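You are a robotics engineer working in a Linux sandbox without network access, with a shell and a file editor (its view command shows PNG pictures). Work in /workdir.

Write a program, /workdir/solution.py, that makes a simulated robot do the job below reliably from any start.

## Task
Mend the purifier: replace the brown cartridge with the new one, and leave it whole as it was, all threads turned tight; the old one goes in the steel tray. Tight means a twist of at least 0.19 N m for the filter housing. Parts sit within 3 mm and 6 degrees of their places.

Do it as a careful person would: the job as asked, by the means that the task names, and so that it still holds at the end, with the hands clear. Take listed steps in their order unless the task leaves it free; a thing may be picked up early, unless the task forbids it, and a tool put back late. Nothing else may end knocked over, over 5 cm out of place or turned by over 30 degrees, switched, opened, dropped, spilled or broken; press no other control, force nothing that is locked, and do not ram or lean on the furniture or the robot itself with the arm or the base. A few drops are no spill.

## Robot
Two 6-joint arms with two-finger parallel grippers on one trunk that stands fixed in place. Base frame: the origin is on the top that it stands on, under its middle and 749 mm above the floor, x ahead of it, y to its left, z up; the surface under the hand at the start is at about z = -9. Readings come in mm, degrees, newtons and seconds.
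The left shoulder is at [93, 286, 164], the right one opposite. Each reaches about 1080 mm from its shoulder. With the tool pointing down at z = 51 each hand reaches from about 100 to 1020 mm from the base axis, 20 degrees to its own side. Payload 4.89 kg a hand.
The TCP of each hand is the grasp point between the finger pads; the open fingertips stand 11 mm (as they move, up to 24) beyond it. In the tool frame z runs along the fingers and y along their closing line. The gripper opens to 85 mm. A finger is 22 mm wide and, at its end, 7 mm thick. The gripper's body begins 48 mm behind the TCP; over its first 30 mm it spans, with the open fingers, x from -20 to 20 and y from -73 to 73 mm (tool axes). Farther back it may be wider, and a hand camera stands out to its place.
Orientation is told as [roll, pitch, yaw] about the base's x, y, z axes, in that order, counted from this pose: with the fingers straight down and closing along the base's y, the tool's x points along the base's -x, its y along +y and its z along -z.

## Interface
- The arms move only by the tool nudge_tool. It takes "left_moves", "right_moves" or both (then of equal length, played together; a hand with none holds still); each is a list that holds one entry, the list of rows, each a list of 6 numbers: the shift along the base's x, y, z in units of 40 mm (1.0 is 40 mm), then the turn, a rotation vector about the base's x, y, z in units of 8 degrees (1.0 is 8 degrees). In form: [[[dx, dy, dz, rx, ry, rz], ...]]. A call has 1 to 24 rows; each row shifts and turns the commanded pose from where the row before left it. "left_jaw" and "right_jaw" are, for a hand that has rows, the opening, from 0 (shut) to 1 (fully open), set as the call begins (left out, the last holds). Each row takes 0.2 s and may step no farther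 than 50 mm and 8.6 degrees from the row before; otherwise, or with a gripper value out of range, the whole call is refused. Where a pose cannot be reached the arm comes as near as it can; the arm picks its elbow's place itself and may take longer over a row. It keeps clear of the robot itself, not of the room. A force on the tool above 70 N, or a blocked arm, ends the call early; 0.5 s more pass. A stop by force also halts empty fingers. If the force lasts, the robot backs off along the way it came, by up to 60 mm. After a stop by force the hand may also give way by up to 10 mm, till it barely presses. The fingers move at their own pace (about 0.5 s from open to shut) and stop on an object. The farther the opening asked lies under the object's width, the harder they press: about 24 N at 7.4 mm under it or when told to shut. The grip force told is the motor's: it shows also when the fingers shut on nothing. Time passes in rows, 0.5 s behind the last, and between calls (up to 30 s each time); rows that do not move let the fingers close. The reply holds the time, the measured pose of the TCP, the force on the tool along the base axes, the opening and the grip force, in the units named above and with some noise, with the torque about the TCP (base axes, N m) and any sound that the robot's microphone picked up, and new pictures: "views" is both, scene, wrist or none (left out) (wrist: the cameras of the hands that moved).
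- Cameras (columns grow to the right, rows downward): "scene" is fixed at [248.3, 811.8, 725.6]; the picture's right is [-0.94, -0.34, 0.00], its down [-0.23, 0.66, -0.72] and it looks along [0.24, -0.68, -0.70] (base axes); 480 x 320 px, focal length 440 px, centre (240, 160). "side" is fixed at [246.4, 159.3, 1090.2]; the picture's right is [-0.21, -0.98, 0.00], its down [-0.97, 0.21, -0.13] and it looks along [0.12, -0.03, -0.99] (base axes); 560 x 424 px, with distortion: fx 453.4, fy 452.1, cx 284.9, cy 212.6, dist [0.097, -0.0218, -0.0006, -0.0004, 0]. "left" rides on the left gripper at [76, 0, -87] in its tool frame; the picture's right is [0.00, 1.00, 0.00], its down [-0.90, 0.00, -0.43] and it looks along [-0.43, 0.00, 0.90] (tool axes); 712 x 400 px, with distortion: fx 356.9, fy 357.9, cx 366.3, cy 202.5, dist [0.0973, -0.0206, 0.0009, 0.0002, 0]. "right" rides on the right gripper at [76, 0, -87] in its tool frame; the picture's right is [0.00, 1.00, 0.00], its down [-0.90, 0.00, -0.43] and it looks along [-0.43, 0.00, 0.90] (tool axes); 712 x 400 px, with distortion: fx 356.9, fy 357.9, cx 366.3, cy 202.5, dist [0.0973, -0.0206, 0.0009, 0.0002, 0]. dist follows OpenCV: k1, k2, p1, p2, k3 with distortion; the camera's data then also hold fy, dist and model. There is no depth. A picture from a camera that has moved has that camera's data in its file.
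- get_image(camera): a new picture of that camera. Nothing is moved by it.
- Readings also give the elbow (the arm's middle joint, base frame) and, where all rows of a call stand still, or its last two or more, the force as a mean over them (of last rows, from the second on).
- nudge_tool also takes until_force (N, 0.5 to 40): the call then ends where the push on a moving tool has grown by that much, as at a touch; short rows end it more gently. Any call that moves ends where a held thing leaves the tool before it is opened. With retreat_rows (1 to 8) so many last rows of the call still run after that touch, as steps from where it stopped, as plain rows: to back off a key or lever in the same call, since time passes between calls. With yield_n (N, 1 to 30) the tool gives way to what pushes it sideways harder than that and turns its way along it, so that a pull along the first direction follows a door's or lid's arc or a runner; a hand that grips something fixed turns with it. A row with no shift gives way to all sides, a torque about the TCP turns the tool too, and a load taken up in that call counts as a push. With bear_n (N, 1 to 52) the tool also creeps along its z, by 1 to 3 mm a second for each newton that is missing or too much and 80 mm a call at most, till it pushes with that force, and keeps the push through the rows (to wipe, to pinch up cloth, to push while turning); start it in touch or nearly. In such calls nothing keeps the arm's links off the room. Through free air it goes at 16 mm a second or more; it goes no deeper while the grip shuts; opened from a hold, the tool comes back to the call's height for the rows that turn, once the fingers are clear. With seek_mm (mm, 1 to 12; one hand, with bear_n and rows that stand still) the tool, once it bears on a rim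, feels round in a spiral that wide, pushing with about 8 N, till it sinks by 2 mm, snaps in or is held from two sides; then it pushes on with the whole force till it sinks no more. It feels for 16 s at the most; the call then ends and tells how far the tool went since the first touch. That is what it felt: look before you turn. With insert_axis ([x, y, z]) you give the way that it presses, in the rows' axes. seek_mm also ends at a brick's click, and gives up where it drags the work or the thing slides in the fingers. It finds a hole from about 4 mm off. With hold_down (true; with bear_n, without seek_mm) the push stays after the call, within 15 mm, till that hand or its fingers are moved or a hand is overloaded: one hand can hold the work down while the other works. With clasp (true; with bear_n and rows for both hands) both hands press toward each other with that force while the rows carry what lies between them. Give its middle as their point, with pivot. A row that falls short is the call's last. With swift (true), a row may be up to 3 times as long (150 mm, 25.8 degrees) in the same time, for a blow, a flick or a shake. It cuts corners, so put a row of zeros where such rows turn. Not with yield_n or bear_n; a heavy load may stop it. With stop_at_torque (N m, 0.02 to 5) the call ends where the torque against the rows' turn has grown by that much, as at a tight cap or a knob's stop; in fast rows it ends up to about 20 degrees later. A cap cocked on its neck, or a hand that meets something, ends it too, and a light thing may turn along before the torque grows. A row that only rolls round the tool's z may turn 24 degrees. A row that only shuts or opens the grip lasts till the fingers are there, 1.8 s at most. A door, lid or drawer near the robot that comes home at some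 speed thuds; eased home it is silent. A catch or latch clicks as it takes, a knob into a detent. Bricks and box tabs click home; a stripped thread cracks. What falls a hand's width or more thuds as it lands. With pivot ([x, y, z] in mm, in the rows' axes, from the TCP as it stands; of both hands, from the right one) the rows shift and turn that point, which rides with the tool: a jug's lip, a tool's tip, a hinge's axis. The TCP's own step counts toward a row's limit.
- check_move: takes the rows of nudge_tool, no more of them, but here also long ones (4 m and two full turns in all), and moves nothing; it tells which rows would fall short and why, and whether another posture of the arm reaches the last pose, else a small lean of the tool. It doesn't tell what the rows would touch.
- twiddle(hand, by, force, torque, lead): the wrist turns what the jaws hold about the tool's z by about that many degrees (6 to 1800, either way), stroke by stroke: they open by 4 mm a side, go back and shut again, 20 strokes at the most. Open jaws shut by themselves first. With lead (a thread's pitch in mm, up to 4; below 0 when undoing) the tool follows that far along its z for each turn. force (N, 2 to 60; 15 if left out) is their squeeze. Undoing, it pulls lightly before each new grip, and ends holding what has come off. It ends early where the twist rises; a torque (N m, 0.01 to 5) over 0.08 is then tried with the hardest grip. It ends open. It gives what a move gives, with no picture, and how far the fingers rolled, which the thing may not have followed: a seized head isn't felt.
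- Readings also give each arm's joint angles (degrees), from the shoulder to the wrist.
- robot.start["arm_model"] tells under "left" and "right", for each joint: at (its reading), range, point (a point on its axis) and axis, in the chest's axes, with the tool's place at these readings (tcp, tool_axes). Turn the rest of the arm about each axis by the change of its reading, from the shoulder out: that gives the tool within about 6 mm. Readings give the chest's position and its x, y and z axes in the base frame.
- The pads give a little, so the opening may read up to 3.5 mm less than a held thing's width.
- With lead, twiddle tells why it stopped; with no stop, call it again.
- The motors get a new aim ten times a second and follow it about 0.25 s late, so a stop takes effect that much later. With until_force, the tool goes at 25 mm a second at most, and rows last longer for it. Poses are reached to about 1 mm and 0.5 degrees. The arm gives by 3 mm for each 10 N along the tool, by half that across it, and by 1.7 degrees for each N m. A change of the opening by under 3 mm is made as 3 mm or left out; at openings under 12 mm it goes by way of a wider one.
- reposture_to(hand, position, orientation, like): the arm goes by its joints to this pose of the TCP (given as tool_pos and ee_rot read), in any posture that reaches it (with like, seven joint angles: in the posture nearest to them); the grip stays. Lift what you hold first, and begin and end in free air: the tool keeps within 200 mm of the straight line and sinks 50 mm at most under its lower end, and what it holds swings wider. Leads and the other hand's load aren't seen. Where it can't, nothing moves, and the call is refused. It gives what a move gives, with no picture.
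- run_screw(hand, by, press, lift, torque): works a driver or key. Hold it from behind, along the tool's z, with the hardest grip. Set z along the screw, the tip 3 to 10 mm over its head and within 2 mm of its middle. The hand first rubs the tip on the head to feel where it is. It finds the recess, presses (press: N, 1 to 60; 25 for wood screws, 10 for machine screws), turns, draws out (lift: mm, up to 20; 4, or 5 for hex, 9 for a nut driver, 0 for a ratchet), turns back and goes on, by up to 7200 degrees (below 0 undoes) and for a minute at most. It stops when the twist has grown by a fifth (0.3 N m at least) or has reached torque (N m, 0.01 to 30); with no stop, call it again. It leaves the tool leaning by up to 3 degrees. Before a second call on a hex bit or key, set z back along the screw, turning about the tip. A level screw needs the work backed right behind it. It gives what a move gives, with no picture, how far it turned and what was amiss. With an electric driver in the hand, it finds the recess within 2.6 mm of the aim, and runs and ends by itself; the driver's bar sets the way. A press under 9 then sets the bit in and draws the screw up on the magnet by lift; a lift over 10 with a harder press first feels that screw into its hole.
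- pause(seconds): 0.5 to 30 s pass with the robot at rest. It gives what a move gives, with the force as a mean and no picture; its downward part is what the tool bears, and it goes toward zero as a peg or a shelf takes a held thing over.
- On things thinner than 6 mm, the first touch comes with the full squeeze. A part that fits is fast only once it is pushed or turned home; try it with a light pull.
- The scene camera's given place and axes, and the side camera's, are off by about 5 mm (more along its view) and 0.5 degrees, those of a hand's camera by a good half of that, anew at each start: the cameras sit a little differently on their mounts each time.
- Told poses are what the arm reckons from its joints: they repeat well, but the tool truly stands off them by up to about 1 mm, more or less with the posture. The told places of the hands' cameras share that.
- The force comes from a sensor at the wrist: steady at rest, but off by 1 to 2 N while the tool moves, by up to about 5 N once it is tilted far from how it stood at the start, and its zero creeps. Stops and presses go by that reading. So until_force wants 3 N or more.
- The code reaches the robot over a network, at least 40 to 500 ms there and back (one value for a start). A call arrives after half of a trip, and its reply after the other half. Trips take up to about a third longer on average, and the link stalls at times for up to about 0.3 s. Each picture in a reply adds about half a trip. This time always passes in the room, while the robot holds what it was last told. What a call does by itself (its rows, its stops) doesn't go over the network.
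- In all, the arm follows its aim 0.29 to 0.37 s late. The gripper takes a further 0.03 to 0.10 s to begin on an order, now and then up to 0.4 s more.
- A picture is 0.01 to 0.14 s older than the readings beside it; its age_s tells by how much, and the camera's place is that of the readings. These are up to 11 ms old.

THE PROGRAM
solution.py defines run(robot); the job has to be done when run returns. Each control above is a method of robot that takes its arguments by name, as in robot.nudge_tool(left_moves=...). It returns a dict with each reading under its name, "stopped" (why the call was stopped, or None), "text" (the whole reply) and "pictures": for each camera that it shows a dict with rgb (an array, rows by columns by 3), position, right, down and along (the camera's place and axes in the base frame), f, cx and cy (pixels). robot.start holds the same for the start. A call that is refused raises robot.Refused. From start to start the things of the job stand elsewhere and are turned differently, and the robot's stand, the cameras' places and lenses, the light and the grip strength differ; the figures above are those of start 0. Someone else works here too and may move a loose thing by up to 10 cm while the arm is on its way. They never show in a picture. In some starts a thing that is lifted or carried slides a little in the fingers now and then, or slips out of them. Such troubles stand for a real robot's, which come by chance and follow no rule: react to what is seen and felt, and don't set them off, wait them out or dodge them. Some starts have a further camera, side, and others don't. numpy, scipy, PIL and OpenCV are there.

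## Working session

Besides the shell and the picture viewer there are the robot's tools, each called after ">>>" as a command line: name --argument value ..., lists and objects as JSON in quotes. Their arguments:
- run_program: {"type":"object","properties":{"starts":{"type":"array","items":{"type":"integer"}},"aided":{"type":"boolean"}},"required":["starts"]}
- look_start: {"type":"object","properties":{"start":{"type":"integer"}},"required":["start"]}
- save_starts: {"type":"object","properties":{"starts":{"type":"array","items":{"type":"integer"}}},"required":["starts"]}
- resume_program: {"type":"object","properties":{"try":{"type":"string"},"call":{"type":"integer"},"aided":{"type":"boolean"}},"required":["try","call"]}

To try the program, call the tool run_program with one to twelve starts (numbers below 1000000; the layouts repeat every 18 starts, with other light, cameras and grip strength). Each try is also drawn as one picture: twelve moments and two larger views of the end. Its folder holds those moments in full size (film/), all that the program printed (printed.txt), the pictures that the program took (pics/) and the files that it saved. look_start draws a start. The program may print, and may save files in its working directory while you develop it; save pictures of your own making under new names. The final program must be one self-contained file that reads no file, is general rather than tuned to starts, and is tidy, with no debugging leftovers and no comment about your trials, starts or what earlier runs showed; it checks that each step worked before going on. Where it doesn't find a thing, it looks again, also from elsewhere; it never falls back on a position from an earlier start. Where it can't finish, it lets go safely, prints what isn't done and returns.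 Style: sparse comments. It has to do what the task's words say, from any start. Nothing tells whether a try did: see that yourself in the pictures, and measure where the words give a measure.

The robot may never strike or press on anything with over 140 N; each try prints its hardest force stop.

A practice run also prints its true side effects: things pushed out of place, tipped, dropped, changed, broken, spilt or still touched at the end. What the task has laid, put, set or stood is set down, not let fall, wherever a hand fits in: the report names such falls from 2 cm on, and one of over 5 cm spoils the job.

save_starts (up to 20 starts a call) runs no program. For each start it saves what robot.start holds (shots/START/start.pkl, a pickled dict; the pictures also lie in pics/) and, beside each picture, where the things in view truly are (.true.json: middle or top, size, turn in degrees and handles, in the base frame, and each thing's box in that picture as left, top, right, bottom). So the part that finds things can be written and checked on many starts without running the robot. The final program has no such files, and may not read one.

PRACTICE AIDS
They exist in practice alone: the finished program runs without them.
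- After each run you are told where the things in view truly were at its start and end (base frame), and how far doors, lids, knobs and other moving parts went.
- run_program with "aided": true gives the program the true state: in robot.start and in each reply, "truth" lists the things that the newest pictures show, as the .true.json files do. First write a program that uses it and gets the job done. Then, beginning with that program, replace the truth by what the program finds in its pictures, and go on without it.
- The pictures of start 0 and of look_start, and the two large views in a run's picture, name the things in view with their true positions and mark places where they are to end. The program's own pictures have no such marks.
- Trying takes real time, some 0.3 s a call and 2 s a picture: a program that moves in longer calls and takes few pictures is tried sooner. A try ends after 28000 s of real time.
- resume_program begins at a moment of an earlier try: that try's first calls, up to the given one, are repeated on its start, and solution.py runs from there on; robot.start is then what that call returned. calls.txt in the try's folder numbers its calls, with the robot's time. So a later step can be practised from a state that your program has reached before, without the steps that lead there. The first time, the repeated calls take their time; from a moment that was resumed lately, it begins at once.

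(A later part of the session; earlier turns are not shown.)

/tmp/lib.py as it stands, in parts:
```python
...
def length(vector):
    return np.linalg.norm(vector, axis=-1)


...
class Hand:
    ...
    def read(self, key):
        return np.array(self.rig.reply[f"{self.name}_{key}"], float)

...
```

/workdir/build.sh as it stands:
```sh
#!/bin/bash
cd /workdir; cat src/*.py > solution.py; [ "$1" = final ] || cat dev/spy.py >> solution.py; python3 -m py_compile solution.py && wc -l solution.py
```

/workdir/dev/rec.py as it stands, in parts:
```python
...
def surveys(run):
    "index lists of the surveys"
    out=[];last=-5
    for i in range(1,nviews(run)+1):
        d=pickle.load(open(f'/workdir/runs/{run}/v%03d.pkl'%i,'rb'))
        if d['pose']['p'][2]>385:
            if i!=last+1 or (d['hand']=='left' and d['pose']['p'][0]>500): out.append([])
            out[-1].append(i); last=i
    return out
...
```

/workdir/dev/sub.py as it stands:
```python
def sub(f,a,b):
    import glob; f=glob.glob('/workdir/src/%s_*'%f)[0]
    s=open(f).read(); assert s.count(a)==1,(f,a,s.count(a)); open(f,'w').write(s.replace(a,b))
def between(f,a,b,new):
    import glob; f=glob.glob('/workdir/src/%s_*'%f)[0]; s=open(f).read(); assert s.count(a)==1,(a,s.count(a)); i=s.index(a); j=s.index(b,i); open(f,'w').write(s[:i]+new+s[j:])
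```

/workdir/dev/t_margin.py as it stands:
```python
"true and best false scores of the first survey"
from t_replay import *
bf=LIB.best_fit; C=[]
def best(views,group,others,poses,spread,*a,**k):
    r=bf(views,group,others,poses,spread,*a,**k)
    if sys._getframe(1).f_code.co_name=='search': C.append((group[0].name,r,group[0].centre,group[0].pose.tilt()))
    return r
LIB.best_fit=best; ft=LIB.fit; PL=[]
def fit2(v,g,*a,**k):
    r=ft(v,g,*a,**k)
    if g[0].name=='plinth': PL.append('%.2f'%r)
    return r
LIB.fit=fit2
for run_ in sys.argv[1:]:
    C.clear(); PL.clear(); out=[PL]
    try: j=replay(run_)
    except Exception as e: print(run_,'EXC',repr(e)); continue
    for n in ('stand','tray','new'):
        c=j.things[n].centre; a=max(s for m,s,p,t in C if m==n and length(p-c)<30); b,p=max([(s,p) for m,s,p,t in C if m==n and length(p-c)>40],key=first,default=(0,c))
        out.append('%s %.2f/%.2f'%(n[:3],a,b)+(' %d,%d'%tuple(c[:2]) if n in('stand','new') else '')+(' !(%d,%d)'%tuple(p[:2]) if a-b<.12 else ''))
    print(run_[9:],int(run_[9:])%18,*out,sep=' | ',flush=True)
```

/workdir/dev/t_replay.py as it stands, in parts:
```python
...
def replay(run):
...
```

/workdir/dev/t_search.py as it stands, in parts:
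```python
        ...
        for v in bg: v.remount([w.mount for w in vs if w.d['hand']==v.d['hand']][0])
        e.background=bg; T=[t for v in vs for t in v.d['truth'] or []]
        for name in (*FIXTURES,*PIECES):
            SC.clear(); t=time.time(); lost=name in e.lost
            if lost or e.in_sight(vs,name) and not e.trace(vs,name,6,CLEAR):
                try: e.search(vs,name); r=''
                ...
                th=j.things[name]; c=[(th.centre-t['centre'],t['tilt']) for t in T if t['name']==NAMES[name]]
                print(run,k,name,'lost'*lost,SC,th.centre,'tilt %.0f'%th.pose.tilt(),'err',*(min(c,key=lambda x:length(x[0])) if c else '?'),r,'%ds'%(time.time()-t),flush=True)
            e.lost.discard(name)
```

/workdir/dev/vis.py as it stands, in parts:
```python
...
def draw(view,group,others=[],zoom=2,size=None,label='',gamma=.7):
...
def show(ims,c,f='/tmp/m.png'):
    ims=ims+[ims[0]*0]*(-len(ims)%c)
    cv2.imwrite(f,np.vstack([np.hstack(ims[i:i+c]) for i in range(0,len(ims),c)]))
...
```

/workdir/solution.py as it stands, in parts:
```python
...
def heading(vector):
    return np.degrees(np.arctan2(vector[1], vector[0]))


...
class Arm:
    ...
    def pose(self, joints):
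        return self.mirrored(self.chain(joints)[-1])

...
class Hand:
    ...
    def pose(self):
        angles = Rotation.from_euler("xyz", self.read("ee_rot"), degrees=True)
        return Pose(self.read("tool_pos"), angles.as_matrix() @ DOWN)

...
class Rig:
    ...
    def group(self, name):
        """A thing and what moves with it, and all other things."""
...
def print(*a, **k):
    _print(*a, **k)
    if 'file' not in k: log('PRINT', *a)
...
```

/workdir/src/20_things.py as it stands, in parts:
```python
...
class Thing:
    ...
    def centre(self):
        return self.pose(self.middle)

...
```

```bash
cd /workdir/dev && sed -i "s/if lost or e.in_sight(vs,name) and not e.trace(vs,name,6,CLEAR):/if lost or e.moved(vs,name):/; s/e.background=bg;/e.background=bg; e.origins['new'].append(job_at(run,9).things['new'].centre); e.handled.add('new');/" t_search.py && 
(python3 t_margin.py $(ls ../runs | grep -E '^0(41|46|51)_start') > /tmp/a.txt 2>&1 &
python3 t_search.py $(ls ../runs | grep -E '^05[234]_start' | grep -v -E '053_start4017|052_start4005' | sed 's/$/:/') > /tmp/b.txt 2>&1 ; wait); cat /tmp/a.txt; cut -c10- /tmp/b.txt
```

```text
Still running in the background as job /tmp/bash_jobs.1000/c3ddf507d611 (pid 13938).
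```

```bash
wc -l /tmp/a.txt /tmp/b.txt; tail -1 /tmp/b.txt
```

```text
  22 /tmp/a.txt
   6 /tmp/b.txt
  28 total
IndexError: list index out of range
```

```bash
cat /tmp/b.txt; cat /tmp/a.txt
```

```text
052_start3997 1 bar lost [0.53, 0.59, 0.54, 0.56, 0.55, 0.58, 0.44, 0.53, 0.45, 0.44, 0.42, 0.41, 0.46, 0.44, 0.46, 0.48, 0.45, 0.48, 0.48, 0.61, 0.6, 0.38, 0.42, 0.4, 0.38, 0.41, 0.83, 0.83, 0.83, 0.83, 0.83] [236.5 142.  161.4] tilt 0 err [0.5 1.  1.4] 0  50s
Traceback (most recent call last):
  File "/workdir/dev/t_search.py", line 14, in <module>
    for v in bg: v.remount([w.mount for w in vs if w.d['hand']==v.d['hand']][0])
                           ~~~~~~~~~~~~~~~~~~~~~~~~~~~~~~~~~~~~~~~~~~~~~~~~~^^^
IndexError: list index out of range
1008 | 0 | ['0.77', '0.58'] | sta 0.87/0.29 398,379 | tra 0.82/0.41 | new 0.89/0.53 382,400
1009 | 1 | ['0.68', '0.37'] | sta 0.90/0.37 206,322 | tra 0.78/0.05 | new 0.79/0.57 299,414
1010 | 2 | ['0.73', '0.47'] | sta 0.78/0.23 337,398 | tra 0.76/0.01 | new 0.92/0.47 372,389
1011 | 3 | ['0.88', '0.59'] | sta 0.87/0.22 286,476 | tra 0.80/0.09 | new 0.87/0.56 358,367
1012 | 4 | ['0.90', '0.58'] | sta 0.89/0.27 357,293 | tra 0.78/0.02 | new 0.86/0.44 269,455
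1013 | 5 | ['0.90', '0.60'] | sta 0.78/0.14 387,352 | tra 0.81/0.38 | new 0.94/0.50 358,315
1014 | 6 | ['0.71', '0.40'] | sta 0.80/0.19 309,316 | tra 0.83/0.56 | new 0.73/0.70 198,249 !(674,446)
1016 | 8 | ['0.85', '0.55'] | sta 0.94/0.34 449,347 | tra 0.65/0.28 | new 0.85/0.47 534,291
1017 | 9 | ['0.87', '0.51'] | sta 0.90/0.22 334,397 | tra 0.81/0.47 | new 0.76/0.58 259,297
1018 | 10 | ['0.73', '0.46'] | sta 0.58/0.22 311,424 | tra 0.72/0.09 | new 0.90/0.42 354,391
1025 | 17 | ['0.86', '0.56'] | sta 0.91/0.12 321,447 | tra 0.73/0.44 | new 0.68/0.42 216,535
2001 | 3 | ['0.73', '0.52'] | sta 0.84/0.22 287,476 | tra 0.86/0.17 | new 0.82/0.55 358,367
2002 | 4 | ['0.91', '0.56'] | sta 0.88/0.27 357,292 | tra 0.78/0.03 | new 0.86/0.46 269,455
2003 | 5 | ['0.87', '0.60'] | sta 0.78/0.13 387,352 | tra 0.67/0.51 | new 0.93/0.53 358,315
2004 | 6 | ['0.75', '0.52'] | sta 0.89/0.02 310,315 | tra 0.85/0.51 | new 0.75/0.70 199,248 !(675,445)
2005 | 7 | ['0.90', '0.56'] | sta 0.69/0.17 211,365 | tra 0.61/0.55 !(621,807) | new 0.86/0.46 230,402
2006 | 8 | ['0.63', '0.42'] | sta 0.91/0.35 450,347 | tra 0.76/0.02 | new 0.81/0.49 535,292
2007 | 9 | ['0.74', '0.44'] | sta 0.90/0.14 334,397 | tra 0.81/0.48 | new 0.79/0.56 259,296
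2008 | 10 | ['0.88', '0.58'] | sta 0.71/0.16 312,423 | tra 0.88/0.36 | new 0.94/0.52 355,391
2009 | 11 | ['0.87', '0.51'] | sta 0.78/0.22 288,404 | tra 0.80/0.46 | new 0.83/0.54 381,483
2010 | 12 | ['0.87', '0.57'] | sta 0.78/0.25 361,329 | tra 0.80/0.04 | new 0.94/0.54 381,368
2011 | 13 | ['0.83', '0.47'] | sta 0.84/0.29 391,283 | tra 0.81/0.06 | new 0.95/0.64 382,254
2012 | 14 | ['0.81', '0.48'] | sta 0.89/0.21 348,393 | tra 0.82/0.48 | new 0.80/0.57 469,353
3003 | 15 | ['0.80', '0.44'] | sta 0.75/0.02 440,260 | tra 0.80/0.45 | new 0.92/0.58 403,271
3004 | 16 | ['0.75', '0.52'] | sta 0.72/0.00 312,420 | tra 0.81/0.37 | new 0.86/0.46 356,434
3005 | 17 | ['0.87', '0.60'] | sta 0.89/0.01 321,448 | tra 0.69/0.44 | new 0.73/0.57 215,535
3006 | 0 | ['0.87', '0.58'] | sta 0.87/0.29 398,378 | tra 0.77/0.45 | new 0.91/0.50 383,399
3007 | 1 | ['0.77', '0.44'] | sta 0.92/0.38 206,321 | tra 0.84/0.06 | new 0.78/0.44 299,414
3008 | 2 | ['0.79', '0.54'] | sta 0.77/0.25 336,398 | tra 0.75/0.04 | new 0.88/0.49 371,389
```

```bash
cd /workdir/dev && python3 - <<'E'
s=open('rec.py').read()
s=s.replace("d['pose']['p'][0]>500)","length(d['pose']['p']-(540,400,400))<4)")
open('rec.py','w').write(s)
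s=open('t_search.py').read()
s=s.replace("'lost'*lost,SC,","'lost'*lost,max(SC),")
open('t_search.py','w').write(s)
E
python3 t_search.py $(ls ../runs | grep -E '^05[2]_start' | grep -v -E '053_start4017|052_start4005' | sed 's/$/:/') > /tmp/b.txt 2>&1 &
python3 t_search.py $(ls ../runs | grep -E '^05[34]_start' | grep -v -E '053_start4017|052_start4005' | sed 's/$/:/') > /tmp/c.txt 2>&1 ; wait; tail -6 /tmp/a.txt; cut -c10- /tmp/b.txt /tmp/c.txt
```

```text
Still running in the background as job /tmp/bash_jobs.1000/8fe86ec65012 (pid 14724).
```

```bash
cat /tmp/bash_jobs.1000/8fe86ec65012/stdout
```

```text
3009 | 3 | ['0.86', '0.58'] | sta 0.85/0.21 286,476 | tra 0.67/0.09 | new 0.84/0.53 358,368
3010 | 4 | ['0.87', '0.56'] | sta 0.91/0.18 356,292 | tra 0.86/0.03 | new 0.85/0.47 268,454
3011 | 5 | ['0.64', '0.40'] | sta 0.76/0.15 387,352 | tra 0.81/0.52 | new 0.93/0.55 358,315
3012 | 6 | ['0.88', '0.59'] | sta 0.90/0.22 309,316 | tra 0.77/0.55 | new 0.79/0.40 198,249
3013 | 7 | ['0.83', '0.55'] | sta 0.87/0.19 211,365 | tra 0.75/0.56 | new 0.77/0.56 188,474
3015 | 9 | ['0.59', '0.38'] | sta 0.91/0.25 333,397 | tra 0.60/0.49 !(719,539) | new 0.75/0.55 258,297
 (most recent call last):
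workdir/dev/t_search.py", line 1, in <module>
rec import *
workdir/dev/rec.py", line 5, in <module>
vis import draw,show
workdir/dev/vis.py", line 6, in <module>
ose((76,0,-87),np.c_[[0,1,0],[-0.9031,0,-0.4293],[-0.4293,0,0.9031]])
^^^
: name 'Pose' is not defined
4005 1 housing lost 0.87 [258.8 154.   97.6] tilt 0 err [ 0.8 -1.   0.6] 0  7s
4005 2 cage lost 0.82 [258.3 153.5  80.2] tilt 0 err [ 0.3 -0.5  0.2] 0  4s
4005 3 old lost 0.93 [258.8 153.7  75.4] tilt 0 err [ 0.8 -0.3 -0.6] 0  14s
4013 1 new lost 0.82 [237.3 518.4  15.6] tilt 90 err [1.3 0.4 0.6] 90  13s
4013 2 housing lost 0.89 [251.7 284.  103.5] tilt 0 err [0.7 0.  1.5] 0  9s
4014 1 bar lost 0.9 [356.8 131.1 158.1] tilt 0 err [-0.2  0.1  1.1] 0  59s
4014 2 housing lost 0.9 [380.6 -40.6  61.1] tilt 0 err [0.6 0.4 1.1] 0  8s
4015 1 old lost 0.9 [235.2 189.3  77.8] tilt 0 err [ 0.2 -0.7 -0.2] 0  16s
4015 2 cage lost 0.82 [371.8 266.   33.7] tilt 0 err [-0.2 -1.   0.7] 0  4s
4015 3 bar lost 0.72 [122.2 118.6   8.2] tilt 0 err [ 0.2 -1.4 -0.8] 0  55s
4016 1 housing lost 0.83 [227.6 175.2 105.6] tilt 0 err [ 0.6 -0.8  1.6] 0  7s
4016 2 housing lost 0.85 [227.5 175.3 105.6] tilt 0 err [ 0.5 -0.7  1.6] 0  16s
4016 3 bar lost 0.85 [125.2  74.5  14. ] tilt 0 err [-0.8 -0.5 -0. ] 0  54s
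4017 1 housing lost 0.83 [291.  261.3 105.3] tilt 0 err [1.  1.3 1.3] 0  6s
4019 1 cage lost 0.85 [438.8 235.1  39.3] tilt 0 err [ 0.8 -0.9  0.3] 0  7s
4019 2 bar lost 0.89 [ 39.7 144.6  13.8] tilt 0 err [-0.3 -0.4 -1.2] 0  68s
4020 1 cage lost 0.78 [111.4 197.9  35.2] tilt 0 err [ 0.4 -0.1  1.2] 0  3s
4020 2 housing lost 0.79 [ 71.1 136.2  62. ] tilt 0 err [ 0.1 -0.8  2. ] 0  10s
4024 1 bar lost 0.84 [ 80.3 107.6   6.7] tilt 0 err [-0.7 -0.4 -0.3] 0  67s
4026 1 cage lost 0.82 [422.4  82.   39.4] tilt 0 err [ 0.4 -0.   0.4] 0  5s
4026 2 bar lost 0.85 [ 56.2 132.6  13.9] tilt 0 err [ 0.2  0.6 -1.1] 0  60s
4026 3 bar lost 0.92 [490.7 352.5  14.2] tilt 0 err [ 0.7  0.5 -0.8] 0  115s
4027 1 cage lost 0.84 [462.  147.1  37.9] tilt 0 err [-1.  -0.9  0.9] 0  4s
4027 2 housing lost 0.79 [ 73.3 146.1  64.4] tilt 0 err [ 0.3 -0.9  1.4] 0  8s
4028 1 new lost 0.92 [134.2 154.5  37.2] tilt 0 err [0.2 1.5 0.2] 180  18s
4028 2 cage lost 0.82 [446.9 337.   36.3] tilt 0 err [-0.1  1.   0.3] 0  6s
4030 1 bar lost 0.86 [ 63.2 113.4  14.6] tilt 0 err [ 0.2 -0.6 -0.4] 0  60s
4030 2 bar lost 0.88 [ 63.6 113.2  14.5] tilt 0 err [ 0.6 -0.8 -0.5] 0  108s
4031 1 cage lost 0.83 [341.5 331.2  34.8] tilt 0 err [-1.5  0.2  0.8] 0  5s
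```

```bash
cd /workdir/dev && python3 - <<'E'
from sub import sub
sub(60,'''        for x, y, _ in (self.things[name].centre for name in self.lost if self.origins[name]):
            stops.append((left if y > -80 else right, x + 100, y))
''','''        last_seen = [self.things[name].centre for name in self.lost if self.origins[name]]
        stops += [(left if y > -80 else right, x + 100, y) for x, y, _ in last_seen]
''')
E
python3 t_fake.py 18 19; (timeout 540 python3 t_search.py $(ls ../runs | grep -E '^05[2]_start' | grep -v -E '052_start4005' | sed 's/$/:/') 2>&1 | cut -c10-); cd .. && ./build.sh final && awk 'length>120' solution.py | wc -l; grep -n -i -E "truth|pickle|spy|open\(|log\(.[A-Z]" solution.py; head -30 solution.py; python3 -m pyflakes solution.py 2>&1 | head
```

```text
0 271 5.8  l bar [220 190]  l housing [380 -40]  l cage [310 280]  l old [ 281 -192] ok 
1 307 6.1  l new [460 290]  l bar [370 440]  l housing [ 210 -100]  l cage [350 300]  l old [ 312 -238] ok 
3997 1 bar lost 0.83 [236.5 142.  161.4] tilt 0 err [0.5 1.  1.4] 0  43s
3997 2 old lost 0.94 [235.9 190.4  81.1] tilt 0 err [0.9 0.4 0.1] 0  25s
3997 3 cage lost 0.82 [355.2 299.3  36.9] tilt 0 err [0.2 0.3 0.9] 0  2s
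3999 1 housing lost 0.84 [290.4 259.8 101.7] tilt 0 err [ 0.4 -0.2  1.7] 0  5s
3999 2 cage lost 0.81 [289.5 260.1  84.4] tilt 0 err [0.5 0.1 0.4] 0  2s
4000 1 housing lost 0.83 [349.   82.1 101.9] tilt 0 err [-0.   0.1  0.9] 0  7s
4000 2 cage lost 0.8 [154.8  18.9  35.5] tilt 0 err [-0.2  0.9  0.5] 0  4s
4000 3 bar lost 0.85 [220.7 189.   10.3] tilt 0 err [-0.3  1.  -0.7] 0  45s
4001 1 bar lost 0.84 [254.  109.3 161.3] tilt 0 err [ 1.  -0.7  1.3] 0  45s
4001 2 housing lost 0.84 [381.   78.1  63.9] tilt 0 err [1.  0.1 0.9] 0  6s
4002 1 housing lost 0.88 [287.5  93.  101.5] tilt 0 err [0.5 0.  2.5] 0  8s
4002 2 cage lost 0.81 [441.5 322.8  35.6] tilt 0 err [ 0.5 -0.2  1.6] 0  4s
4004 1 bar lost 0.91 [368.6 169.  157.5] tilt 0 err ?  46s
4004 2 new lost 0.83 [279.  314.   12.7] tilt 90 err [ 1.  -0.   0.7] 90  13s
4004 3 new lost 0.85 [280.  316.7  12.5] tilt 90 err [1.  0.7 0.5] 90  25s
4004 4 cage lost 0.85 [320.4 337.1  34.7] tilt 0 err [0.4 1.1 0.7] 0  4s
4004 5 bar lost 0.87 [571.5 289.5   9.3] tilt 0 err [1.5 0.5 0.3] 0  92s
4006 1 new lost 0.89 [308.4 289.3  18.3] tilt 90 err [ 0.4 -1.7  0.3] 90  28s
4006 2 cage lost 0.81 [409.  256.8  40.1] tilt 0 err [ 0.  -1.2  1.1] 0  5s
4006 3 housing lost 0.87 [200.8 -28.7  66.7] tilt 0 err [-0.2 -0.7  1.7] 0  6s
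4007 1 bar lost 0.85 [232.6 130.1 163.2] tilt 0 err [0.6 0.1 0.2] 0  46s
4007 2 housing lost 0.86 [261.  168.8 106.3] tilt 0 err [ 1.  -0.2  1.3] 0  6s
4007 3 old lost 0.92 [261.1 168.9  84. ] tilt 0 err [ 1.1 -0.1 -0. ] 0  12s
4009 1 housing lost 0.84 [125.2  75.1  67. ] tilt 0 err [0.2 0.1 1. ] 0  4s
1533 solution.py
0
463:        r, g, b = np.moveaxis(np.log(cv2.blur(self.rgb, (3, 3)) + 6), 2, 0)
597:        r, g, b = np.log(view.at(cv2.blur(view.rgb, (5, 5)), grid) + 6).T
"""Replace the brown cartridge of the purifier. Units: mm, degrees, N, N m."""
from collections import namedtuple
from contextlib import suppress
from copy import copy
from functools import cached_property
from itertools import islice, product
from operator import itemgetter

import cv2
import numpy as np
from scipy.spatial.transform import Rotation

UP = np.array([0.0, 0.0, 1.0])
DOWN = np.diag([-1.0, 1.0, -1.0])
first = itemgetter(0)


class Trouble(Exception):
    """A step did not work out."""


# ---------------------------------------------------------------- geometry

def turn(vector):
    return Rotation.from_rotvec(vector, degrees=True).as_matrix()


def turn_of(matrix):
    return Rotation.from_matrix(matrix).as_rotvec(degrees=True)
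python3.13: No module named pyflakes
```

>>> run_program --starts '[5004,5005,5006,5007,5010,5012,5014,5015,5016,5017,5018,5020]'

```text
start 5004: the program ran to its end; ended at 630 s after 247 calls; force stops 0; side effects: none; picture: runs/055_start5004/film.png
truly, at the start (base frame, mm): purifier base middle [337.0, 112.0, 85.0], turned -135.0 degrees; new cartridge middle [382.0, 400.0, 46.0], turned 5.0 degrees; carbon block middle [322.0, 98.0, 77.0], turned -135.0 degrees; guard cage middle [390.0, 165.0, 81.0], turned -135.0 degrees; guard cage middle [322.0, 98.0, 81.0], turned -135.0 degrees; locking bar middle [356.0, 131.0, 156.0], turned -135.0 degrees; filter housing middle [390.0, 165.0, 91.0], turned -135.0 degrees; filter housing middle [322.0, 98.0, 91.0], turned -135.0 degrees; brown cartridge middle [390.0, 165.0, 77.0], turned -135.0 degrees; scrap top [281.0, -192.0, -4.0], turned -83.0 degrees; purifier leaflet middle [586.0, 60.0, 125.0], turned -103.0 degrees; peg stand middle [398.0, 379.0, 5.0], turned -130.0 degrees; steel tray middle [281.0, -192.0, 12.0], turned -83.0 degrees
truly, at the end (base frame, mm): purifier base middle [336.0, 113.0, 85.0], turned -135.0 degrees; new cartridge middle [389.0, 166.0, 77.0], turned -11.0 degrees; carbon block middle [322.0, 98.0, 77.0], turned -135.0 degrees; guard cage middle [389.0, 166.0, 81.0], turned -134.0 degrees; guard cage middle [322.0, 98.0, 81.0], turned -135.0 degrees; locking bar middle [355.0, 132.0, 156.0], turned -135.0 degrees; filter housing middle [389.0, 166.0, 91.0], turned -140.0 degrees; filter housing middle [322.0, 99.0, 91.0], turned -135.0 degrees; brown cartridge middle [281.0, -191.0, 38.0], turned -119.0 degrees; scrap top [281.0, -192.0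, -4.0], turned -83.0 degrees; peg stand middle [398.0, 379.0, 5.0], turned -130.0 degrees
The cartridge is replaced and the purifier is closed.

start 5005: the program ran to its end; ended at 168 s after 53 calls; force stops 0; side effects: wf scrap was pushed out of place; picture: runs/055_start5005/film.png
truly, at the start (base frame, mm): purifier base middle [236.0, 114.0, 85.0], turned -90.0 degrees; new cartridge middle [298.0, 413.0, 11.0], turned 128.0 degrees; guard cage middle [235.0, 189.0, 81.0], turned -90.0 degrees; guard cage middle [236.0, 94.0, 81.0], turned -90.0 degrees; locking bar middle [236.0, 142.0, 156.0], turned -90.0 degrees; filter housing middle [235.0, 189.0, 91.0], turned -90.0 degrees; filter housing middle [236.0, 94.0, 91.0], turned -90.0 degrees; scrap top [312.0, -238.0, -4.0], turned -78.0 degrees; purifier leaflet middle [493.0, 6.0, 125.0], turned -80.0 degrees; steel tray middle [312.0, -238.0, 12.0], turned -78.0 degrees
truly, at the end (base frame, mm): purifier base middle [236.0, 114.0, 85.0], turned -90.0 degrees; new cartridge middle [358.0, -68.0, 37.0], turned -49.0 degrees; guard cage middle [235.0, 189.0, 81.0], turned -90.0 degrees; guard cage middle [236.0, 94.0, 81.0], turned -90.0 degrees; locking bar middle [236.0, 142.0, 156.0], turned -90.0 degrees; filter housing middle [235.0, 189.0, 91.0], turned -90.0 degrees; filter housing middle [236.0, 94.0, 91.0], turned -90.0 degrees; scrap top [259.0, -266.0, -4.0], turned -64.0 degrees; purifier leaflet middle [417.0, -216.0, 125.0], turned -65.0 degrees
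Trying to stand the new cartridge up: stopped in row 20 (left hand): the arm was blocked; the commanded pose is now the measured one
Trying to stand the new cartridge up: stopped in row 5 (left hand): the arm was blocked (hand on something outside); the commanded pose is now the measured one
Trying to stand the new cartridge up: the left hand ended off its goal
Trying to stand the new cartridge up: stopped in row 1 (left hand): the arm was blocked (hand on something outside); the commanded pose is now the measured one
Trying to stand the new cartridge up: the left hand ended off its goal
Trying to stand the new cartridge up: stopped in row 1 (left hand): the arm was blocked (hand on something outside); the commanded pose is now the measured one
Trying to stand the new cartridge up: the left hand ended off its goal
Trying to stand the new cartridge up: the left hand ended off its goal
Trying to stand the new cartridge up: stopped in row 1 (left hand): the arm was blocked (hand on something outside); the commanded pose is now the measured one
Trying to stand the new cartridge up: the new did not meet the ground where it should
Not done: stand the new cartridge up, take the locking bar off, unscrew the housing, draw the stopper, take the cage off, put the brown cartridge in the tray, put the new cartridge in, put the cage back, press the stopper home, screw the housing tight, put the locking bar back, take the hands away

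start 5006: the program ran to its end; ended at 599 s after 250 calls; force stops 0; side effects: none; picture: runs/055_start5006/film.png
truly, at the start (base frame, mm): purifier base middle [271.0, 115.0, 90.0], turned -55.0 degrees; new cartridge middle [371.0, 389.0, 51.0], turned 109.0 degrees; carbon block middle [282.0, 98.0, 83.0], turned -55.0 degrees; guard cage middle [227.0, 176.0, 87.0], turned -55.0 degrees; guard cage middle [282.0, 98.0, 87.0], turned -55.0 degrees; locking bar middle [255.0, 137.0, 161.0], turned -55.0 degrees; filter housing middle [227.0, 176.0, 96.0], turned -55.0 degrees; filter housing middle [282.0, 98.0, 96.0], turned -55.0 degrees; brown cartridge middle [227.0, 176.0, 83.0], turned -55.0 degrees; scrap top [347.0, -154.0, 2.0], turned -66.0 degrees; purifier leaflet middle [571.0, 52.0, 130.0], turned -95.0 degrees; peg stand middle [336.0, 398.0, 11.0], turned -76.0 degrees; steel tray middle [347.0, -154.0, 18.0], turned -66.0 degrees
truly, at the end (base frame, mm): purifier base middle [271.0, 116.0, 90.0], turned -55.0 degrees; new cartridge middle [228.0, 178.0, 83.0], turned 54.0 degrees; carbon block middle [282.0, 100.0, 83.0], turned -55.0 degrees; guard cage middle [229.0, 178.0, 87.0], turned -56.0 degrees; guard cage middle [282.0, 100.0, 87.0], turned -55.0 degrees; locking bar middle [255.0, 139.0, 161.0], turned -55.0 degrees; filter housing middle [228.0, 178.0, 96.0], turned 1.0 degrees; filter housing middle [282.0, 100.0, 96.0], turned -55.0 degrees; scrap top [347.0, -154.0, 2.0], turned -66.0 degrees; peg stand middle [336.0, 398.0, 11.0], turned -76.0 degrees
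truly, parts that move: green gift box right front ear turns from 90 (shut) to 0 (open) degrees: -0 at the start, -0 to -0 on the way, -0 at the end; green gift box front wall turns from 90 (shut) to 0 (open) degrees: 0 at the start, 0 to 0 on the way, 0 at the end
The cartridge is replaced and the purifier is closed.

start 5007: the program ran to its end; ended at 690 s after 282 calls; force stops 0; side effects: none; picture: runs/055_start5007/film.png
truly, at the start (base frame, mm): purifier base middle [279.0, 186.0, 89.0], turned -99.0 degrees; new cartridge middle [358.0, 367.0, 15.0], turned 42.0 degrees; carbon block middle [276.0, 166.0, 81.0], turned -99.0 degrees; guard cage middle [290.0, 260.0, 85.0], turned -99.0 degrees; guard cage middle [276.0, 166.0, 85.0], turned -99.0 degrees; locking bar middle [283.0, 213.0, 160.0], turned -99.0 degrees; filter housing middle [290.0, 260.0, 95.0], turned -99.0 degrees; filter housing middle [276.0, 166.0, 95.0], turned -99.0 degrees; brown cartridge middle [290.0, 260.0, 81.0], turned -99.0 degrees; scrap top [398.0, -145.0, 0.0], turned -119.0 degrees; steel tray middle [398.0, -145.0, 16.0], turned -119.0 degrees; peg stand middle [286.0, 474.0, 9.0], turned -108.0 degrees
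truly, at the end (base frame, mm): purifier base middle [279.0, 187.0, 89.0], turned -98.0 degrees; new cartridge middle [290.0, 261.0, 81.0], turned 66.0 degrees; carbon block middle [276.0, 167.0, 81.0], turned -98.0 degrees; guard cage middle [290.0, 261.0, 85.0], turned -97.0 degrees; guard cage middle [276.0, 167.0, 85.0], turned -98.0 degrees; locking bar middle [283.0, 215.0, 160.0], turned -99.0 degrees; filter housing middle [290.0, 261.0, 95.0], turned 13.0 degrees; filter housing middle [276.0, 167.0, 95.0], turned -98.0 degrees; brown cartridge middle [398.0, -146.0, 42.0], turned -89.0 degrees; scrap top [398.0, -145.0, 0.0], turned -119.0 degrees; purifier leaflet middle [569.0, 184.0, 129.0], turned -79.0 degrees; peg stand middle [286.0, 474.0, 9.0], turned -108.0 degrees
The cartridge is replaced and the purifier is closed.

start 5010: the program ran to its end; ended at 751 s after 303 calls; force stops 0; side effects: none; picture: runs/055_start5010/film.png
truly, at the start (base frame, mm): purifier base middle [271.0, 19.0, 89.0], turned -102.0 degrees; new cartridge middle [198.0, 248.0, 15.0], turned 131.0 degrees; carbon block middle [267.0, 0.0, 81.0], turned -102.0 degrees; guard cage middle [288.0, 92.0, 85.0], turned -102.0 degrees; guard cage middle [267.0, 0.0, 85.0], turned -102.0 degrees; locking bar middle [277.0, 46.0, 160.0], turned -102.0 degrees; filter housing middle [288.0, 92.0, 94.0], turned -102.0 degrees; filter housing middle [267.0, 0.0, 94.0], turned -102.0 degrees; brown cartridge middle [288.0, 92.0, 81.0], turned -102.0 degrees; scrap top [174.0, -256.0, 0.0], turned -118.0 degrees; purifier leaflet middle [480.0, -138.0, 129.0], turned -87.0 degrees
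truly, at the end (base frame, mm): purifier base middle [271.0, 20.0, 89.0], turned -102.0 degrees; new cartridge middle [288.0, 94.0, 81.0], turned 92.0 degrees; carbon block middle [267.0, 0.0, 81.0], turned -102.0 degrees; guard cage middle [287.0, 93.0, 85.0], turned -102.0 degrees; guard cage middle [267.0, 0.0, 85.0], turned -102.0 degrees; locking bar middle [277.0, 47.0, 160.0], turned -103.0 degrees; filter housing middle [287.0, 93.0, 94.0], turned -105.0 degrees; filter housing middle [267.0, 0.0, 94.0], turned -102.0 degrees; brown cartridge middle [193.0, -267.0, 42.0], turned 180.0 degrees; scrap top [174.0, -256.0, 0.0], turned -118.0 degrees; purifier leaflet middle [480.0, -138.0, 129.0], turned -87.0 degrees; peg stand middle [309.0, 315.0, 9.0], turned -112.0 degrees
Trying to put the locking bar back: the bar is not where it was
The cartridge is replaced and the purifier is closed.

start 5012: the program ran to its end; ended at 672 s after 272 calls; force stops 0; side effects: none; picture: runs/055_start5012/film.png
truly, at the start (base frame, mm): purifier base middle [347.0, 151.0, 85.0], turned -139.0 degrees; new cartridge middle [534.0, 291.0, 10.0], turned -108.0 degrees; carbon block middle [332.0, 138.0, 77.0], turned -139.0 degrees; guard cage middle [404.0, 200.0, 81.0], turned -139.0 degrees; guard cage middle [332.0, 138.0, 81.0], turned -139.0 degrees; locking bar middle [368.0, 169.0, 155.0], turned -139.0 degrees; filter housing middle [404.0, 200.0, 90.0], turned -139.0 degrees; filter housing middle [332.0, 138.0, 90.0], turned -139.0 degrees; brown cartridge middle [404.0, 200.0, 77.0], turned -139.0 degrees; scrap top [250.0, -223.0, -4.0], turned -69.0 degrees; purifier leaflet middle [558.0, -8.0, 124.0], turned -106.0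 degrees; peg stand middle [449.0, 346.0, 5.0], turned -109.0 degrees; steel tray middle [250.0, -223.0, 12.0], turned -69.0 degrees
truly, at the end (base frame, mm): purifier base middle [347.0, 151.0, 85.0], turned -139.0 degrees; new cartridge middle [404.0, 201.0, 77.0], turned -34.0 degrees; carbon block middle [332.0, 138.0, 77.0], turned -139.0 degrees; guard cage middle [404.0, 200.0, 81.0], turned -140.0 degrees; guard cage middle [332.0, 138.0, 81.0], turned -139.0 degrees; locking bar middle [368.0, 169.0, 155.0], turned -139.0 degrees; filter housing middle [404.0, 200.0, 90.0], turned -55.0 degrees; filter housing middle [332.0, 138.0, 90.0], turned -139.0 degrees; brown cartridge middle [270.0, -216.0, 37.0], turned -151.0 degrees; scrap top [250.0, -223.0, -4.0], turned -69.0 degrees; peg stand middle [449.0, 346.0, 5.0], turned -109.0 degrees
The cartridge is replaced and the purifier is closed.

start 5014: the program ran to its end; ended at 652 s after 263 calls; force stops 0; side effects: none; picture: runs/055_start5014/film.png
truly, at the start (base frame, mm): purifier base middle [318.0, 95.0, 92.0], turned -74.0 degrees; new cartridge middle [354.0, 390.0, 53.0], turned -123.0 degrees; carbon block middle [324.0, 76.0, 84.0], turned -74.0 degrees; guard cage middle [297.0, 167.0, 88.0], turned -74.0 degrees; guard cage middle [324.0, 76.0, 88.0], turned -74.0 degrees; locking bar middle [311.0, 122.0, 163.0], turned -74.0 degrees; filter housing middle [297.0, 167.0, 97.0], turned -74.0 degrees; filter housing middle [324.0, 76.0, 97.0], turned -74.0 degrees; brown cartridge middle [297.0, 167.0, 84.0], turned -74.0 degrees; scrap top [387.0, -152.0, 3.0], turned -81.0 degrees; purifier leaflet middle [591.0, 186.0, 132.0], turned -88.0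 degrees; steel tray middle [387.0, -152.0, 19.0], turned -81.0 degrees; peg stand middle [312.0, 423.0, 12.0], turned -82.0 degrees
truly, at the end (base frame, mm): purifier base middle [318.0, 95.0, 92.0], turned -73.0 degrees; new cartridge middle [296.0, 168.0, 84.0], turned 163.0 degrees; carbon block middle [323.0, 76.0, 84.0], turned -73.0 degrees; guard cage middle [297.0, 167.0, 88.0], turned -72.0 degrees; guard cage middle [323.0, 76.0, 88.0], turned -74.0 degrees; locking bar middle [310.0, 122.0, 163.0], turned -74.0 degrees; filter housing middle [296.0, 167.0, 97.0], turned -46.0 degrees; filter housing middle [323.0, 76.0, 97.0], turned -73.0 degrees; brown cartridge middle [387.0, -152.0, 45.0], turned -58.0 degrees; scrap top [387.0, -152.0, 3.0], turned -81.0 degrees; purifier leaflet middle [591.0, 186.0, 132.0], turned -88.0 degrees; peg stand middle [312.0, 423.0, 12.0], turned -82.0 degrees
The cartridge is replaced and the purifier is closed.

start 5015: the program ran to its end; ended at 612 s after 270 calls; force stops 0; side effects: none; picture: runs/055_start5015/film.png
truly, at the start (base frame, mm): purifier base middle [216.0, 108.0, 88.0], turned -127.0 degrees; new cartridge middle [381.0, 482.0, 14.0], turned -33.0 degrees; guard cage middle [261.0, 168.0, 84.0], turned -127.0 degrees; guard cage middle [204.0, 92.0, 84.0], turned -127.0 degrees; locking bar middle [232.0, 130.0, 159.0], turned -127.0 degrees; filter housing middle [261.0, 168.0, 93.0], turned -127.0 degrees; filter housing middle [204.0, 92.0, 93.0], turned -127.0 degrees; scrap top [278.0, -211.0, -1.0], turned -99.0 degrees; purifier leaflet middle [513.0, 44.0, 128.0], turned -85.0 degrees; steel tray middle [278.0, -211.0, 15.0], turned -99.0 degrees
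truly, at the end (base frame, mm): purifier base middle [216.0, 109.0, 88.0], turned -126.0 degrees; new cartridge middle [260.0, 169.0, 80.0], turned -104.0 degrees; guard cage middle [261.0, 169.0, 84.0], turned -125.0 degrees; guard cage middle [204.0, 93.0, 84.0], turned -127.0 degrees; locking bar middle [233.0, 131.0, 159.0], turned -127.0 degrees; filter housing middle [261.0, 169.0, 93.0], turned 49.0 degrees; filter housing middle [204.0, 93.0, 93.0], turned -126.0 degrees; brown cartridge middle [278.0, -213.0, 40.0], turned -148.0 degrees; scrap top [278.0, -211.0, -1.0], turned -99.0 degrees; peg stand middle [288.0, 405.0, 8.0], turned -121.0 degrees
The cartridge is replaced and the purifier is closed.

start 5016: the program ran to its end; ended at 665 s after 283 calls; force stops 0; side effects: none; picture: runs/055_start5016/film.png
truly, at the start (base frame, mm): purifier base middle [277.0, 112.0, 87.0], turned -81.0 degrees; new cartridge middle [381.0, 368.0, 48.0], turned -162.0 degrees; carbon block middle [281.0, 92.0, 79.0], turned -81.0 degrees; guard cage middle [265.0, 186.0, 83.0], turned -81.0 degrees; guard cage middle [281.0, 92.0, 83.0], turned -81.0 degrees; locking bar middle [273.0, 139.0, 158.0], turned -81.0 degrees; filter housing middle [265.0, 186.0, 92.0], turned -81.0 degrees; filter housing middle [281.0, 92.0, 92.0], turned -81.0 degrees; brown cartridge middle [265.0, 186.0, 79.0], turned -81.0 degrees; scrap top [362.0, -151.0, -2.0], turned -73.0 degrees; purifier leaflet middle [587.0, 67.0, 127.0], turned -84.0 degrees; peg stand middle [360.0, 328.0, 7.0], turned -99.0 degrees; steel tray middle [362.0, -151.0, 14.0], turned -73.0 degrees
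truly, at the end (base frame, mm): purifier base middle [277.0, 112.0, 87.0], turned -80.0 degrees; new cartridge middle [265.0, 187.0, 79.0], turned 117.0 degrees; carbon block middle [280.0, 93.0, 79.0], turned -80.0 degrees; guard cage middle [264.0, 186.0, 83.0], turned -81.0 degrees; guard cage middle [280.0, 93.0, 83.0], turned -81.0 degrees; locking bar middle [272.0, 140.0, 158.0], turned -81.0 degrees; filter housing middle [264.0, 186.0, 92.0], turned -63.0 degrees; filter housing middle [280.0, 93.0, 92.0], turned -80.0 degrees; brown cartridge middle [363.0, -152.0, 40.0], turned -91.0 degrees; scrap top [362.0, -151.0, -2.0], turned -73.0 degrees; peg stand middle [360.0, 328.0, 7.0], turned -99.0 degrees
The cartridge is replaced and the purifier is closed.

start 5017: the program ran to its end; ended at 809 s after 351 calls; force stops 0; side effects: none; picture: runs/055_start5017/film.png
truly, at the start (base frame, mm): purifier base middle [218.0, -23.0, 88.0], turned -137.0 degrees; new cartridge middle [383.0, 254.0, 49.0], turned -110.0 degrees; carbon block middle [203.0, -36.0, 81.0], turned -137.0 degrees; guard cage middle [273.0, 28.0, 85.0], turned -137.0 degrees; guard cage middle [203.0, -36.0, 85.0], turned -137.0 degrees; locking bar middle [238.0, -4.0, 159.0], turned -137.0 degrees; filter housing middle [273.0, 28.0, 94.0], turned -137.0 degrees; filter housing middle [203.0, -36.0, 94.0], turned -137.0 degrees; brown cartridge middle [273.0, 28.0, 81.0], turned -137.0 degrees; scrap top [245.0, -358.0, 0.0], turned -138.0 degrees; purifier leaflet middle [526.0, -123.0, 128.0], turned -104.0 degrees
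truly, at the end (base frame, mm): purifier base middle [217.0, -22.0, 88.0], turned -137.0 degrees; new cartridge middle [272.0, 30.0, 81.0], turned -174.0 degrees; carbon block middle [203.0, -36.0, 81.0], turned -137.0 degrees; guard cage middle [272.0, 29.0, 85.0], turned -136.0 degrees; guard cage middle [203.0, -36.0, 85.0], turned -137.0 degrees; locking bar middle [238.0, -3.0, 159.0], turned -137.0 degrees; filter housing middle [272.0, 29.0, 94.0], turned -115.0 degrees; filter housing middle [203.0, -36.0, 94.0], turned -137.0 degrees; brown cartridge middle [269.0, -337.0, 41.0], turned -179.0 degrees; scrap top [245.0, -358.0, 0.0], turned -138.0 degrees; peg stand middle [391.0, 284.0, 9.0], turned -91.0 degrees; purifier leaflet middle [526.0, -123.0, 128.0], turned -104.0 degrees
Trying to unscrew the housing: the housing is not in the fingers
Trying to put the new cartridge in: stopped in row 6 (left hand): the held thing left the tool; the commanded pose is now the measured one
The cartridge is replaced and the purifier is closed.

start 5018: the program ran to its end; ended at 615 s after 269 calls; force stops 0; side effects: none; picture: runs/055_start5018/film.png
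truly, at the start (base frame, mm): purifier base middle [311.0, 63.0, 87.0], turned -134.0 degrees; new cartridge middle [468.0, 353.0, 13.0], turned -126.0 degrees; carbon block middle [297.0, 49.0, 79.0], turned -134.0 degrees; guard cage middle [362.0, 117.0, 83.0], turned -134.0 degrees; guard cage middle [297.0, 49.0, 83.0], turned -134.0 degrees; locking bar middle [330.0, 83.0, 158.0], turned -134.0 degrees; filter housing middle [362.0, 117.0, 93.0], turned -134.0 degrees; filter housing middle [297.0, 49.0, 93.0], turned -134.0 degrees; brown cartridge middle [362.0, 117.0, 79.0], turned -134.0 degrees; scrap top [263.0, -206.0, -2.0], turned -103.0 degrees; purifier leaflet middle [552.0, 27.0, 127.0], turned -104.0 degrees; peg stand middle [348.0, 393.0, 7.0], turned -127.0 degrees; steel tray middle [263.0, -206.0, 14.0], turned -103.0 degrees
truly, at the end (base frame, mm): purifier base middle [310.0, 63.0, 87.0], turned -133.0 degrees; new cartridge middle [362.0, 119.0, 79.0], turned 109.0 degrees; carbon block middle [297.0, 49.0, 79.0], turned -133.0 degrees; guard cage middle [362.0, 118.0, 83.0], turned -141.0 degrees; guard cage middle [297.0, 49.0, 83.0], turned -133.0 degrees; locking bar middle [329.0, 83.0, 158.0], turned -134.0 degrees; filter housing middle [362.0, 118.0, 93.0], turned -20.0 degrees; filter housing middle [297.0, 49.0, 93.0], turned -133.0 degrees; brown cartridge middle [264.0, -206.0, 40.0], turned -150.0 degrees; scrap top [263.0, -206.0, -2.0], turned -103.0 degrees; peg stand middle [348.0, 393.0, 7.0], turned -127.0 degrees
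The cartridge is replaced and the purifier is closed.

start 5020: the program ran to its end; ended at 659 s after 249 calls; force stops 0; side effects: none; picture: runs/055_start5020/film.png
truly, at the start (base frame, mm): purifier base middle [276.0, 199.0, 84.0], turned -52.0 degrees; new cartridge middle [356.0, 434.0, 45.0], turned 161.0 degrees; carbon block middle [289.0, 183.0, 76.0], turned -52.0 degrees; guard cage middle [230.0, 257.0, 80.0], turned -52.0 degrees; guard cage middle [289.0, 183.0, 80.0], turned -52.0 degrees; locking bar middle [259.0, 220.0, 155.0], turned -52.0 degrees; filter housing middle [230.0, 257.0, 90.0], turned -52.0 degrees; filter housing middle [289.0, 183.0, 90.0], turned -52.0 degrees; brown cartridge middle [230.0, 257.0, 76.0], turned -52.0 degrees; scrap top [269.0, -185.0, -5.0], turned -89.0 degrees; purifier leaflet middle [536.0, 83.0, 124.0], turned -84.0 degrees; peg stand middle [312.0, 420.0, 4.0], turned -104.0 degrees; steel tray middle [269.0, -185.0, 11.0], turned -89.0 degrees
truly, at the end (base frame, mm): purifier base middle [276.0, 200.0, 84.0], turned -52.0 degrees; new cartridge middle [230.0, 259.0, 76.0], turned 49.0 degrees; carbon block middle [288.0, 184.0, 76.0], turned -52.0 degrees; guard cage middle [230.0, 259.0, 80.0], turned -46.0 degrees; guard cage middle [288.0, 184.0, 80.0], turned -52.0 degrees; locking bar middle [259.0, 221.0, 155.0], turned -52.0 degrees; filter housing middle [229.0, 259.0, 90.0], turned -63.0 degrees; filter housing middle [288.0, 184.0, 90.0], turned -52.0 degrees; brown cartridge middle [269.0, -187.0, 37.0], turned -88.0 degrees; scrap top [269.0, -185.0, -5.0], turned -89.0 degrees; peg stand middle [312.0, 420.0, 4.0], turned -104.0 degrees
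The cartridge is replaced and the purifier is closed.
```

View /workdir/runs/055_start5005/film.png

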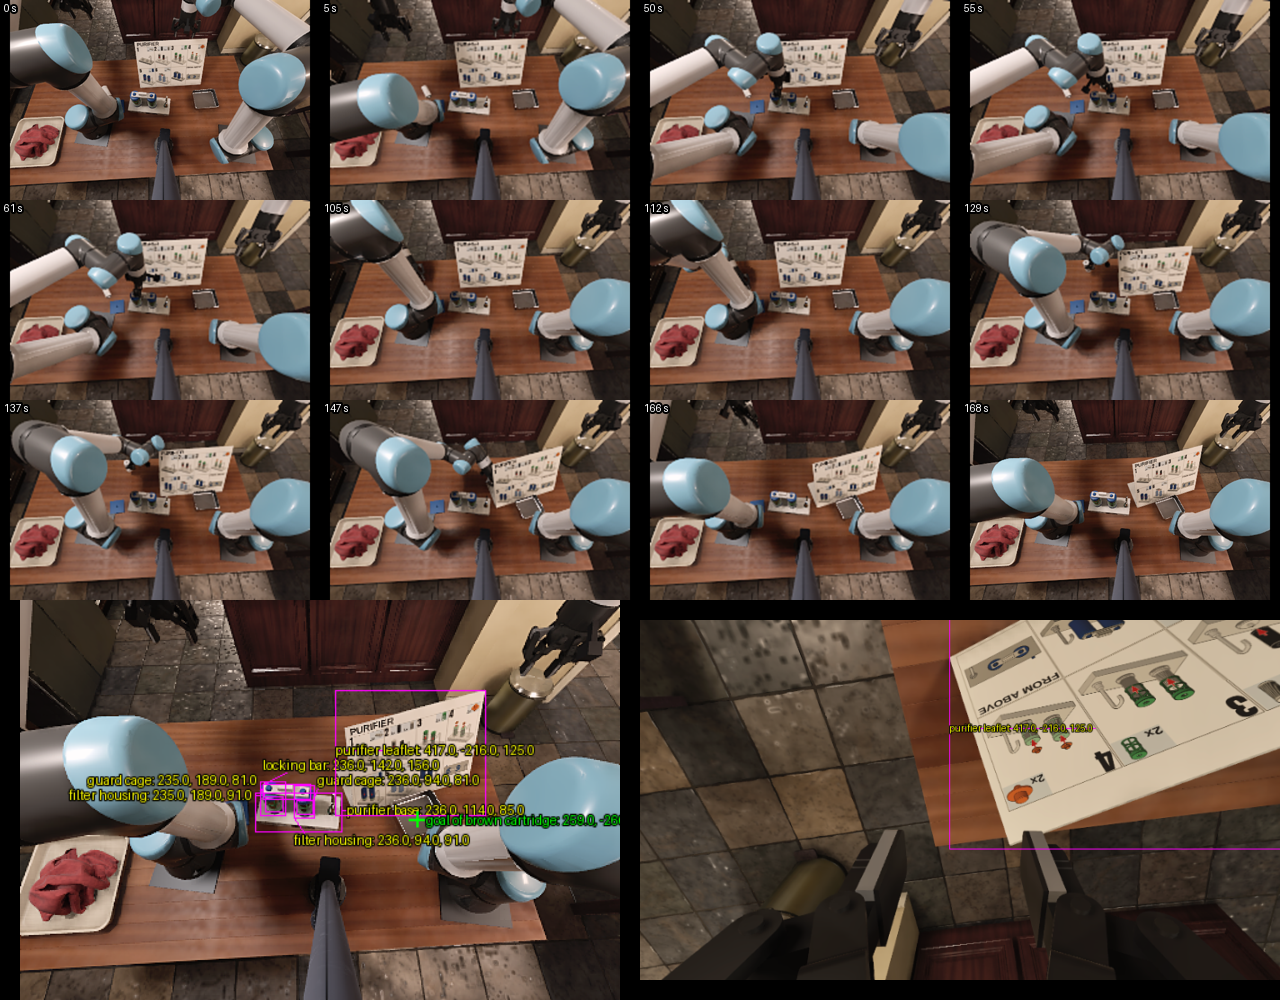

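```bash
cd /workdir && cp solution.py dev/solution_055.py && cd dev && cat > t_5005.py <<'E'
from t_replay import *
bf=LIB.best_fit; C=[]
def best(views,group,others,poses,spread,*a,**k):
    r=bf(views,group,others,poses,spread,*a,**k)
    if sys._getframe(1).f_code.co_name=='search' and group[0].name=='leaflet': C.append((round(float(r),2),*group[0].centre.round().tolist(),round(heading(group[0].pose.R[:,0]))))
    return r
LIB.best_fit=best
j=replay('055_start5005'); print(*C,sep='\n'); print({n:(t.centre.round().tolist(),round(heading(t.pose.R[:,0]))) for n,t in j.things.items()})
g,o=j.rig.group('leaflet')
show([draw(v,g,o,zoom=.75) for v in j.seen[:5]],3)
E
python3 t_5005.py; grep -n -B1 -A3 "leaflet" ../src/20_things.py
```

```text
(0.1, 149.0, 0.0, -10078.0, -88)
(0.6, 539.0, 12.0, 92.0, -80)
(0.61, 539.0, 13.0, 92.0, -80)
(0.6, 539.0, 12.0, 92.0, -80)
(0.46, 545.0, 19.0, 86.0, -77)
(0.38, 551.0, 24.0, 88.0, -76)
(0.35, 546.0, -34.0, 99.0, -80)
(0.33, 556.0, 32.0, 86.0, -73)
(0.37, 550.0, 8.0, 85.0, -84)
(0.64, 682.0, 687.0, 84.0, -81)
(0.64, 682.0, 687.0, 84.0, -81)
(0.35, 529.0, 60.0, 98.0, -80)
(0.34, 563.0, 38.0, 85.0, -71)
(0.55, 732.0, 379.0, 84.0, -81)
(0.56, 715.0, 483.0, 84.0, -81)
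(0.38, 547.0, -40.0, 99.0, -80)
(0.6, 727.0, 409.0, 84.0, -81)
(0.58, 699.0, 585.0, 84.0, -81)
(0.3, 561.0, 46.0, 88.0, -69)
(0.58, 693.0, 621.0, 85.0, -81)
(0.58, 699.0, 585.0, 84.0, -81)
(0.32, 553.0, 6.0, 87.0, -85)
(0.57, 718.0, 465.0, 84.0, -81)
(0.3, 571.0, 51.0, 87.0, -67)
(0.51, 743.0, 311.0, 84.0, -81)
(0.31, 580.0, 39.0, 87.0, -63)
{'tray': ([312.0, -238.0, 12.0], -78), 'stand': ([206.0, 321.0, 7.0], -76), 'leaflet': ([682.0, 687.0, 84.0], -81), 'purifier': ([228.0, 114.0, 86.0], -90), 'new': ([298.0, 414.0, 11.0], -51), 'bar': ([235.0, 142.0, 156.0], -90), 'housing': ([235.0, 189.0, 92.0], -89), 'cage': ([235.0, 189.0, 81.0], -90), 'stopper': ([235.0, 189.0, 129.0], -90), 'old': ([235.0, 189.0, 78.0], -90)}
78-    "tray": [Part((75, 65), 0, 40, "h", corner=14, solid=False), Part((65, 55), 0, 4, "", "white", corner=10)],
79:    "leaflet": [Part((210, 152), -3, 0, "h", "white", corner=0.5, at=(0, 152)),
80-                Part((210, 100), 0, 18, corner=0.5, at=(0, 204), solid=False),
81-                Part((205, 75), -120, -3, corner=0.5, at=(0, 80)), Part((205, 40), -55, -3, corner=0.5, at=(0, 195)),
82-                Part((195, 22), -175, -120, corner=0.5, at=(0, 98))],
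--
97-CARTRIDGES = ("old", "new")
98:FIXTURES = ("purifier", "leaflet", "stand", "tray")
99-FLOORS = {"purifier": 30, "stand": 12, "tray": TRAY_FLOOR}
100:TILTS = {**dict.fromkeys(FIXTURES, [0]), **dict.fromkeys(PIECES, [0, 90]), "leaflet": [60], "bar": [0, 109]}
101-
102-
103-class Thing:
```

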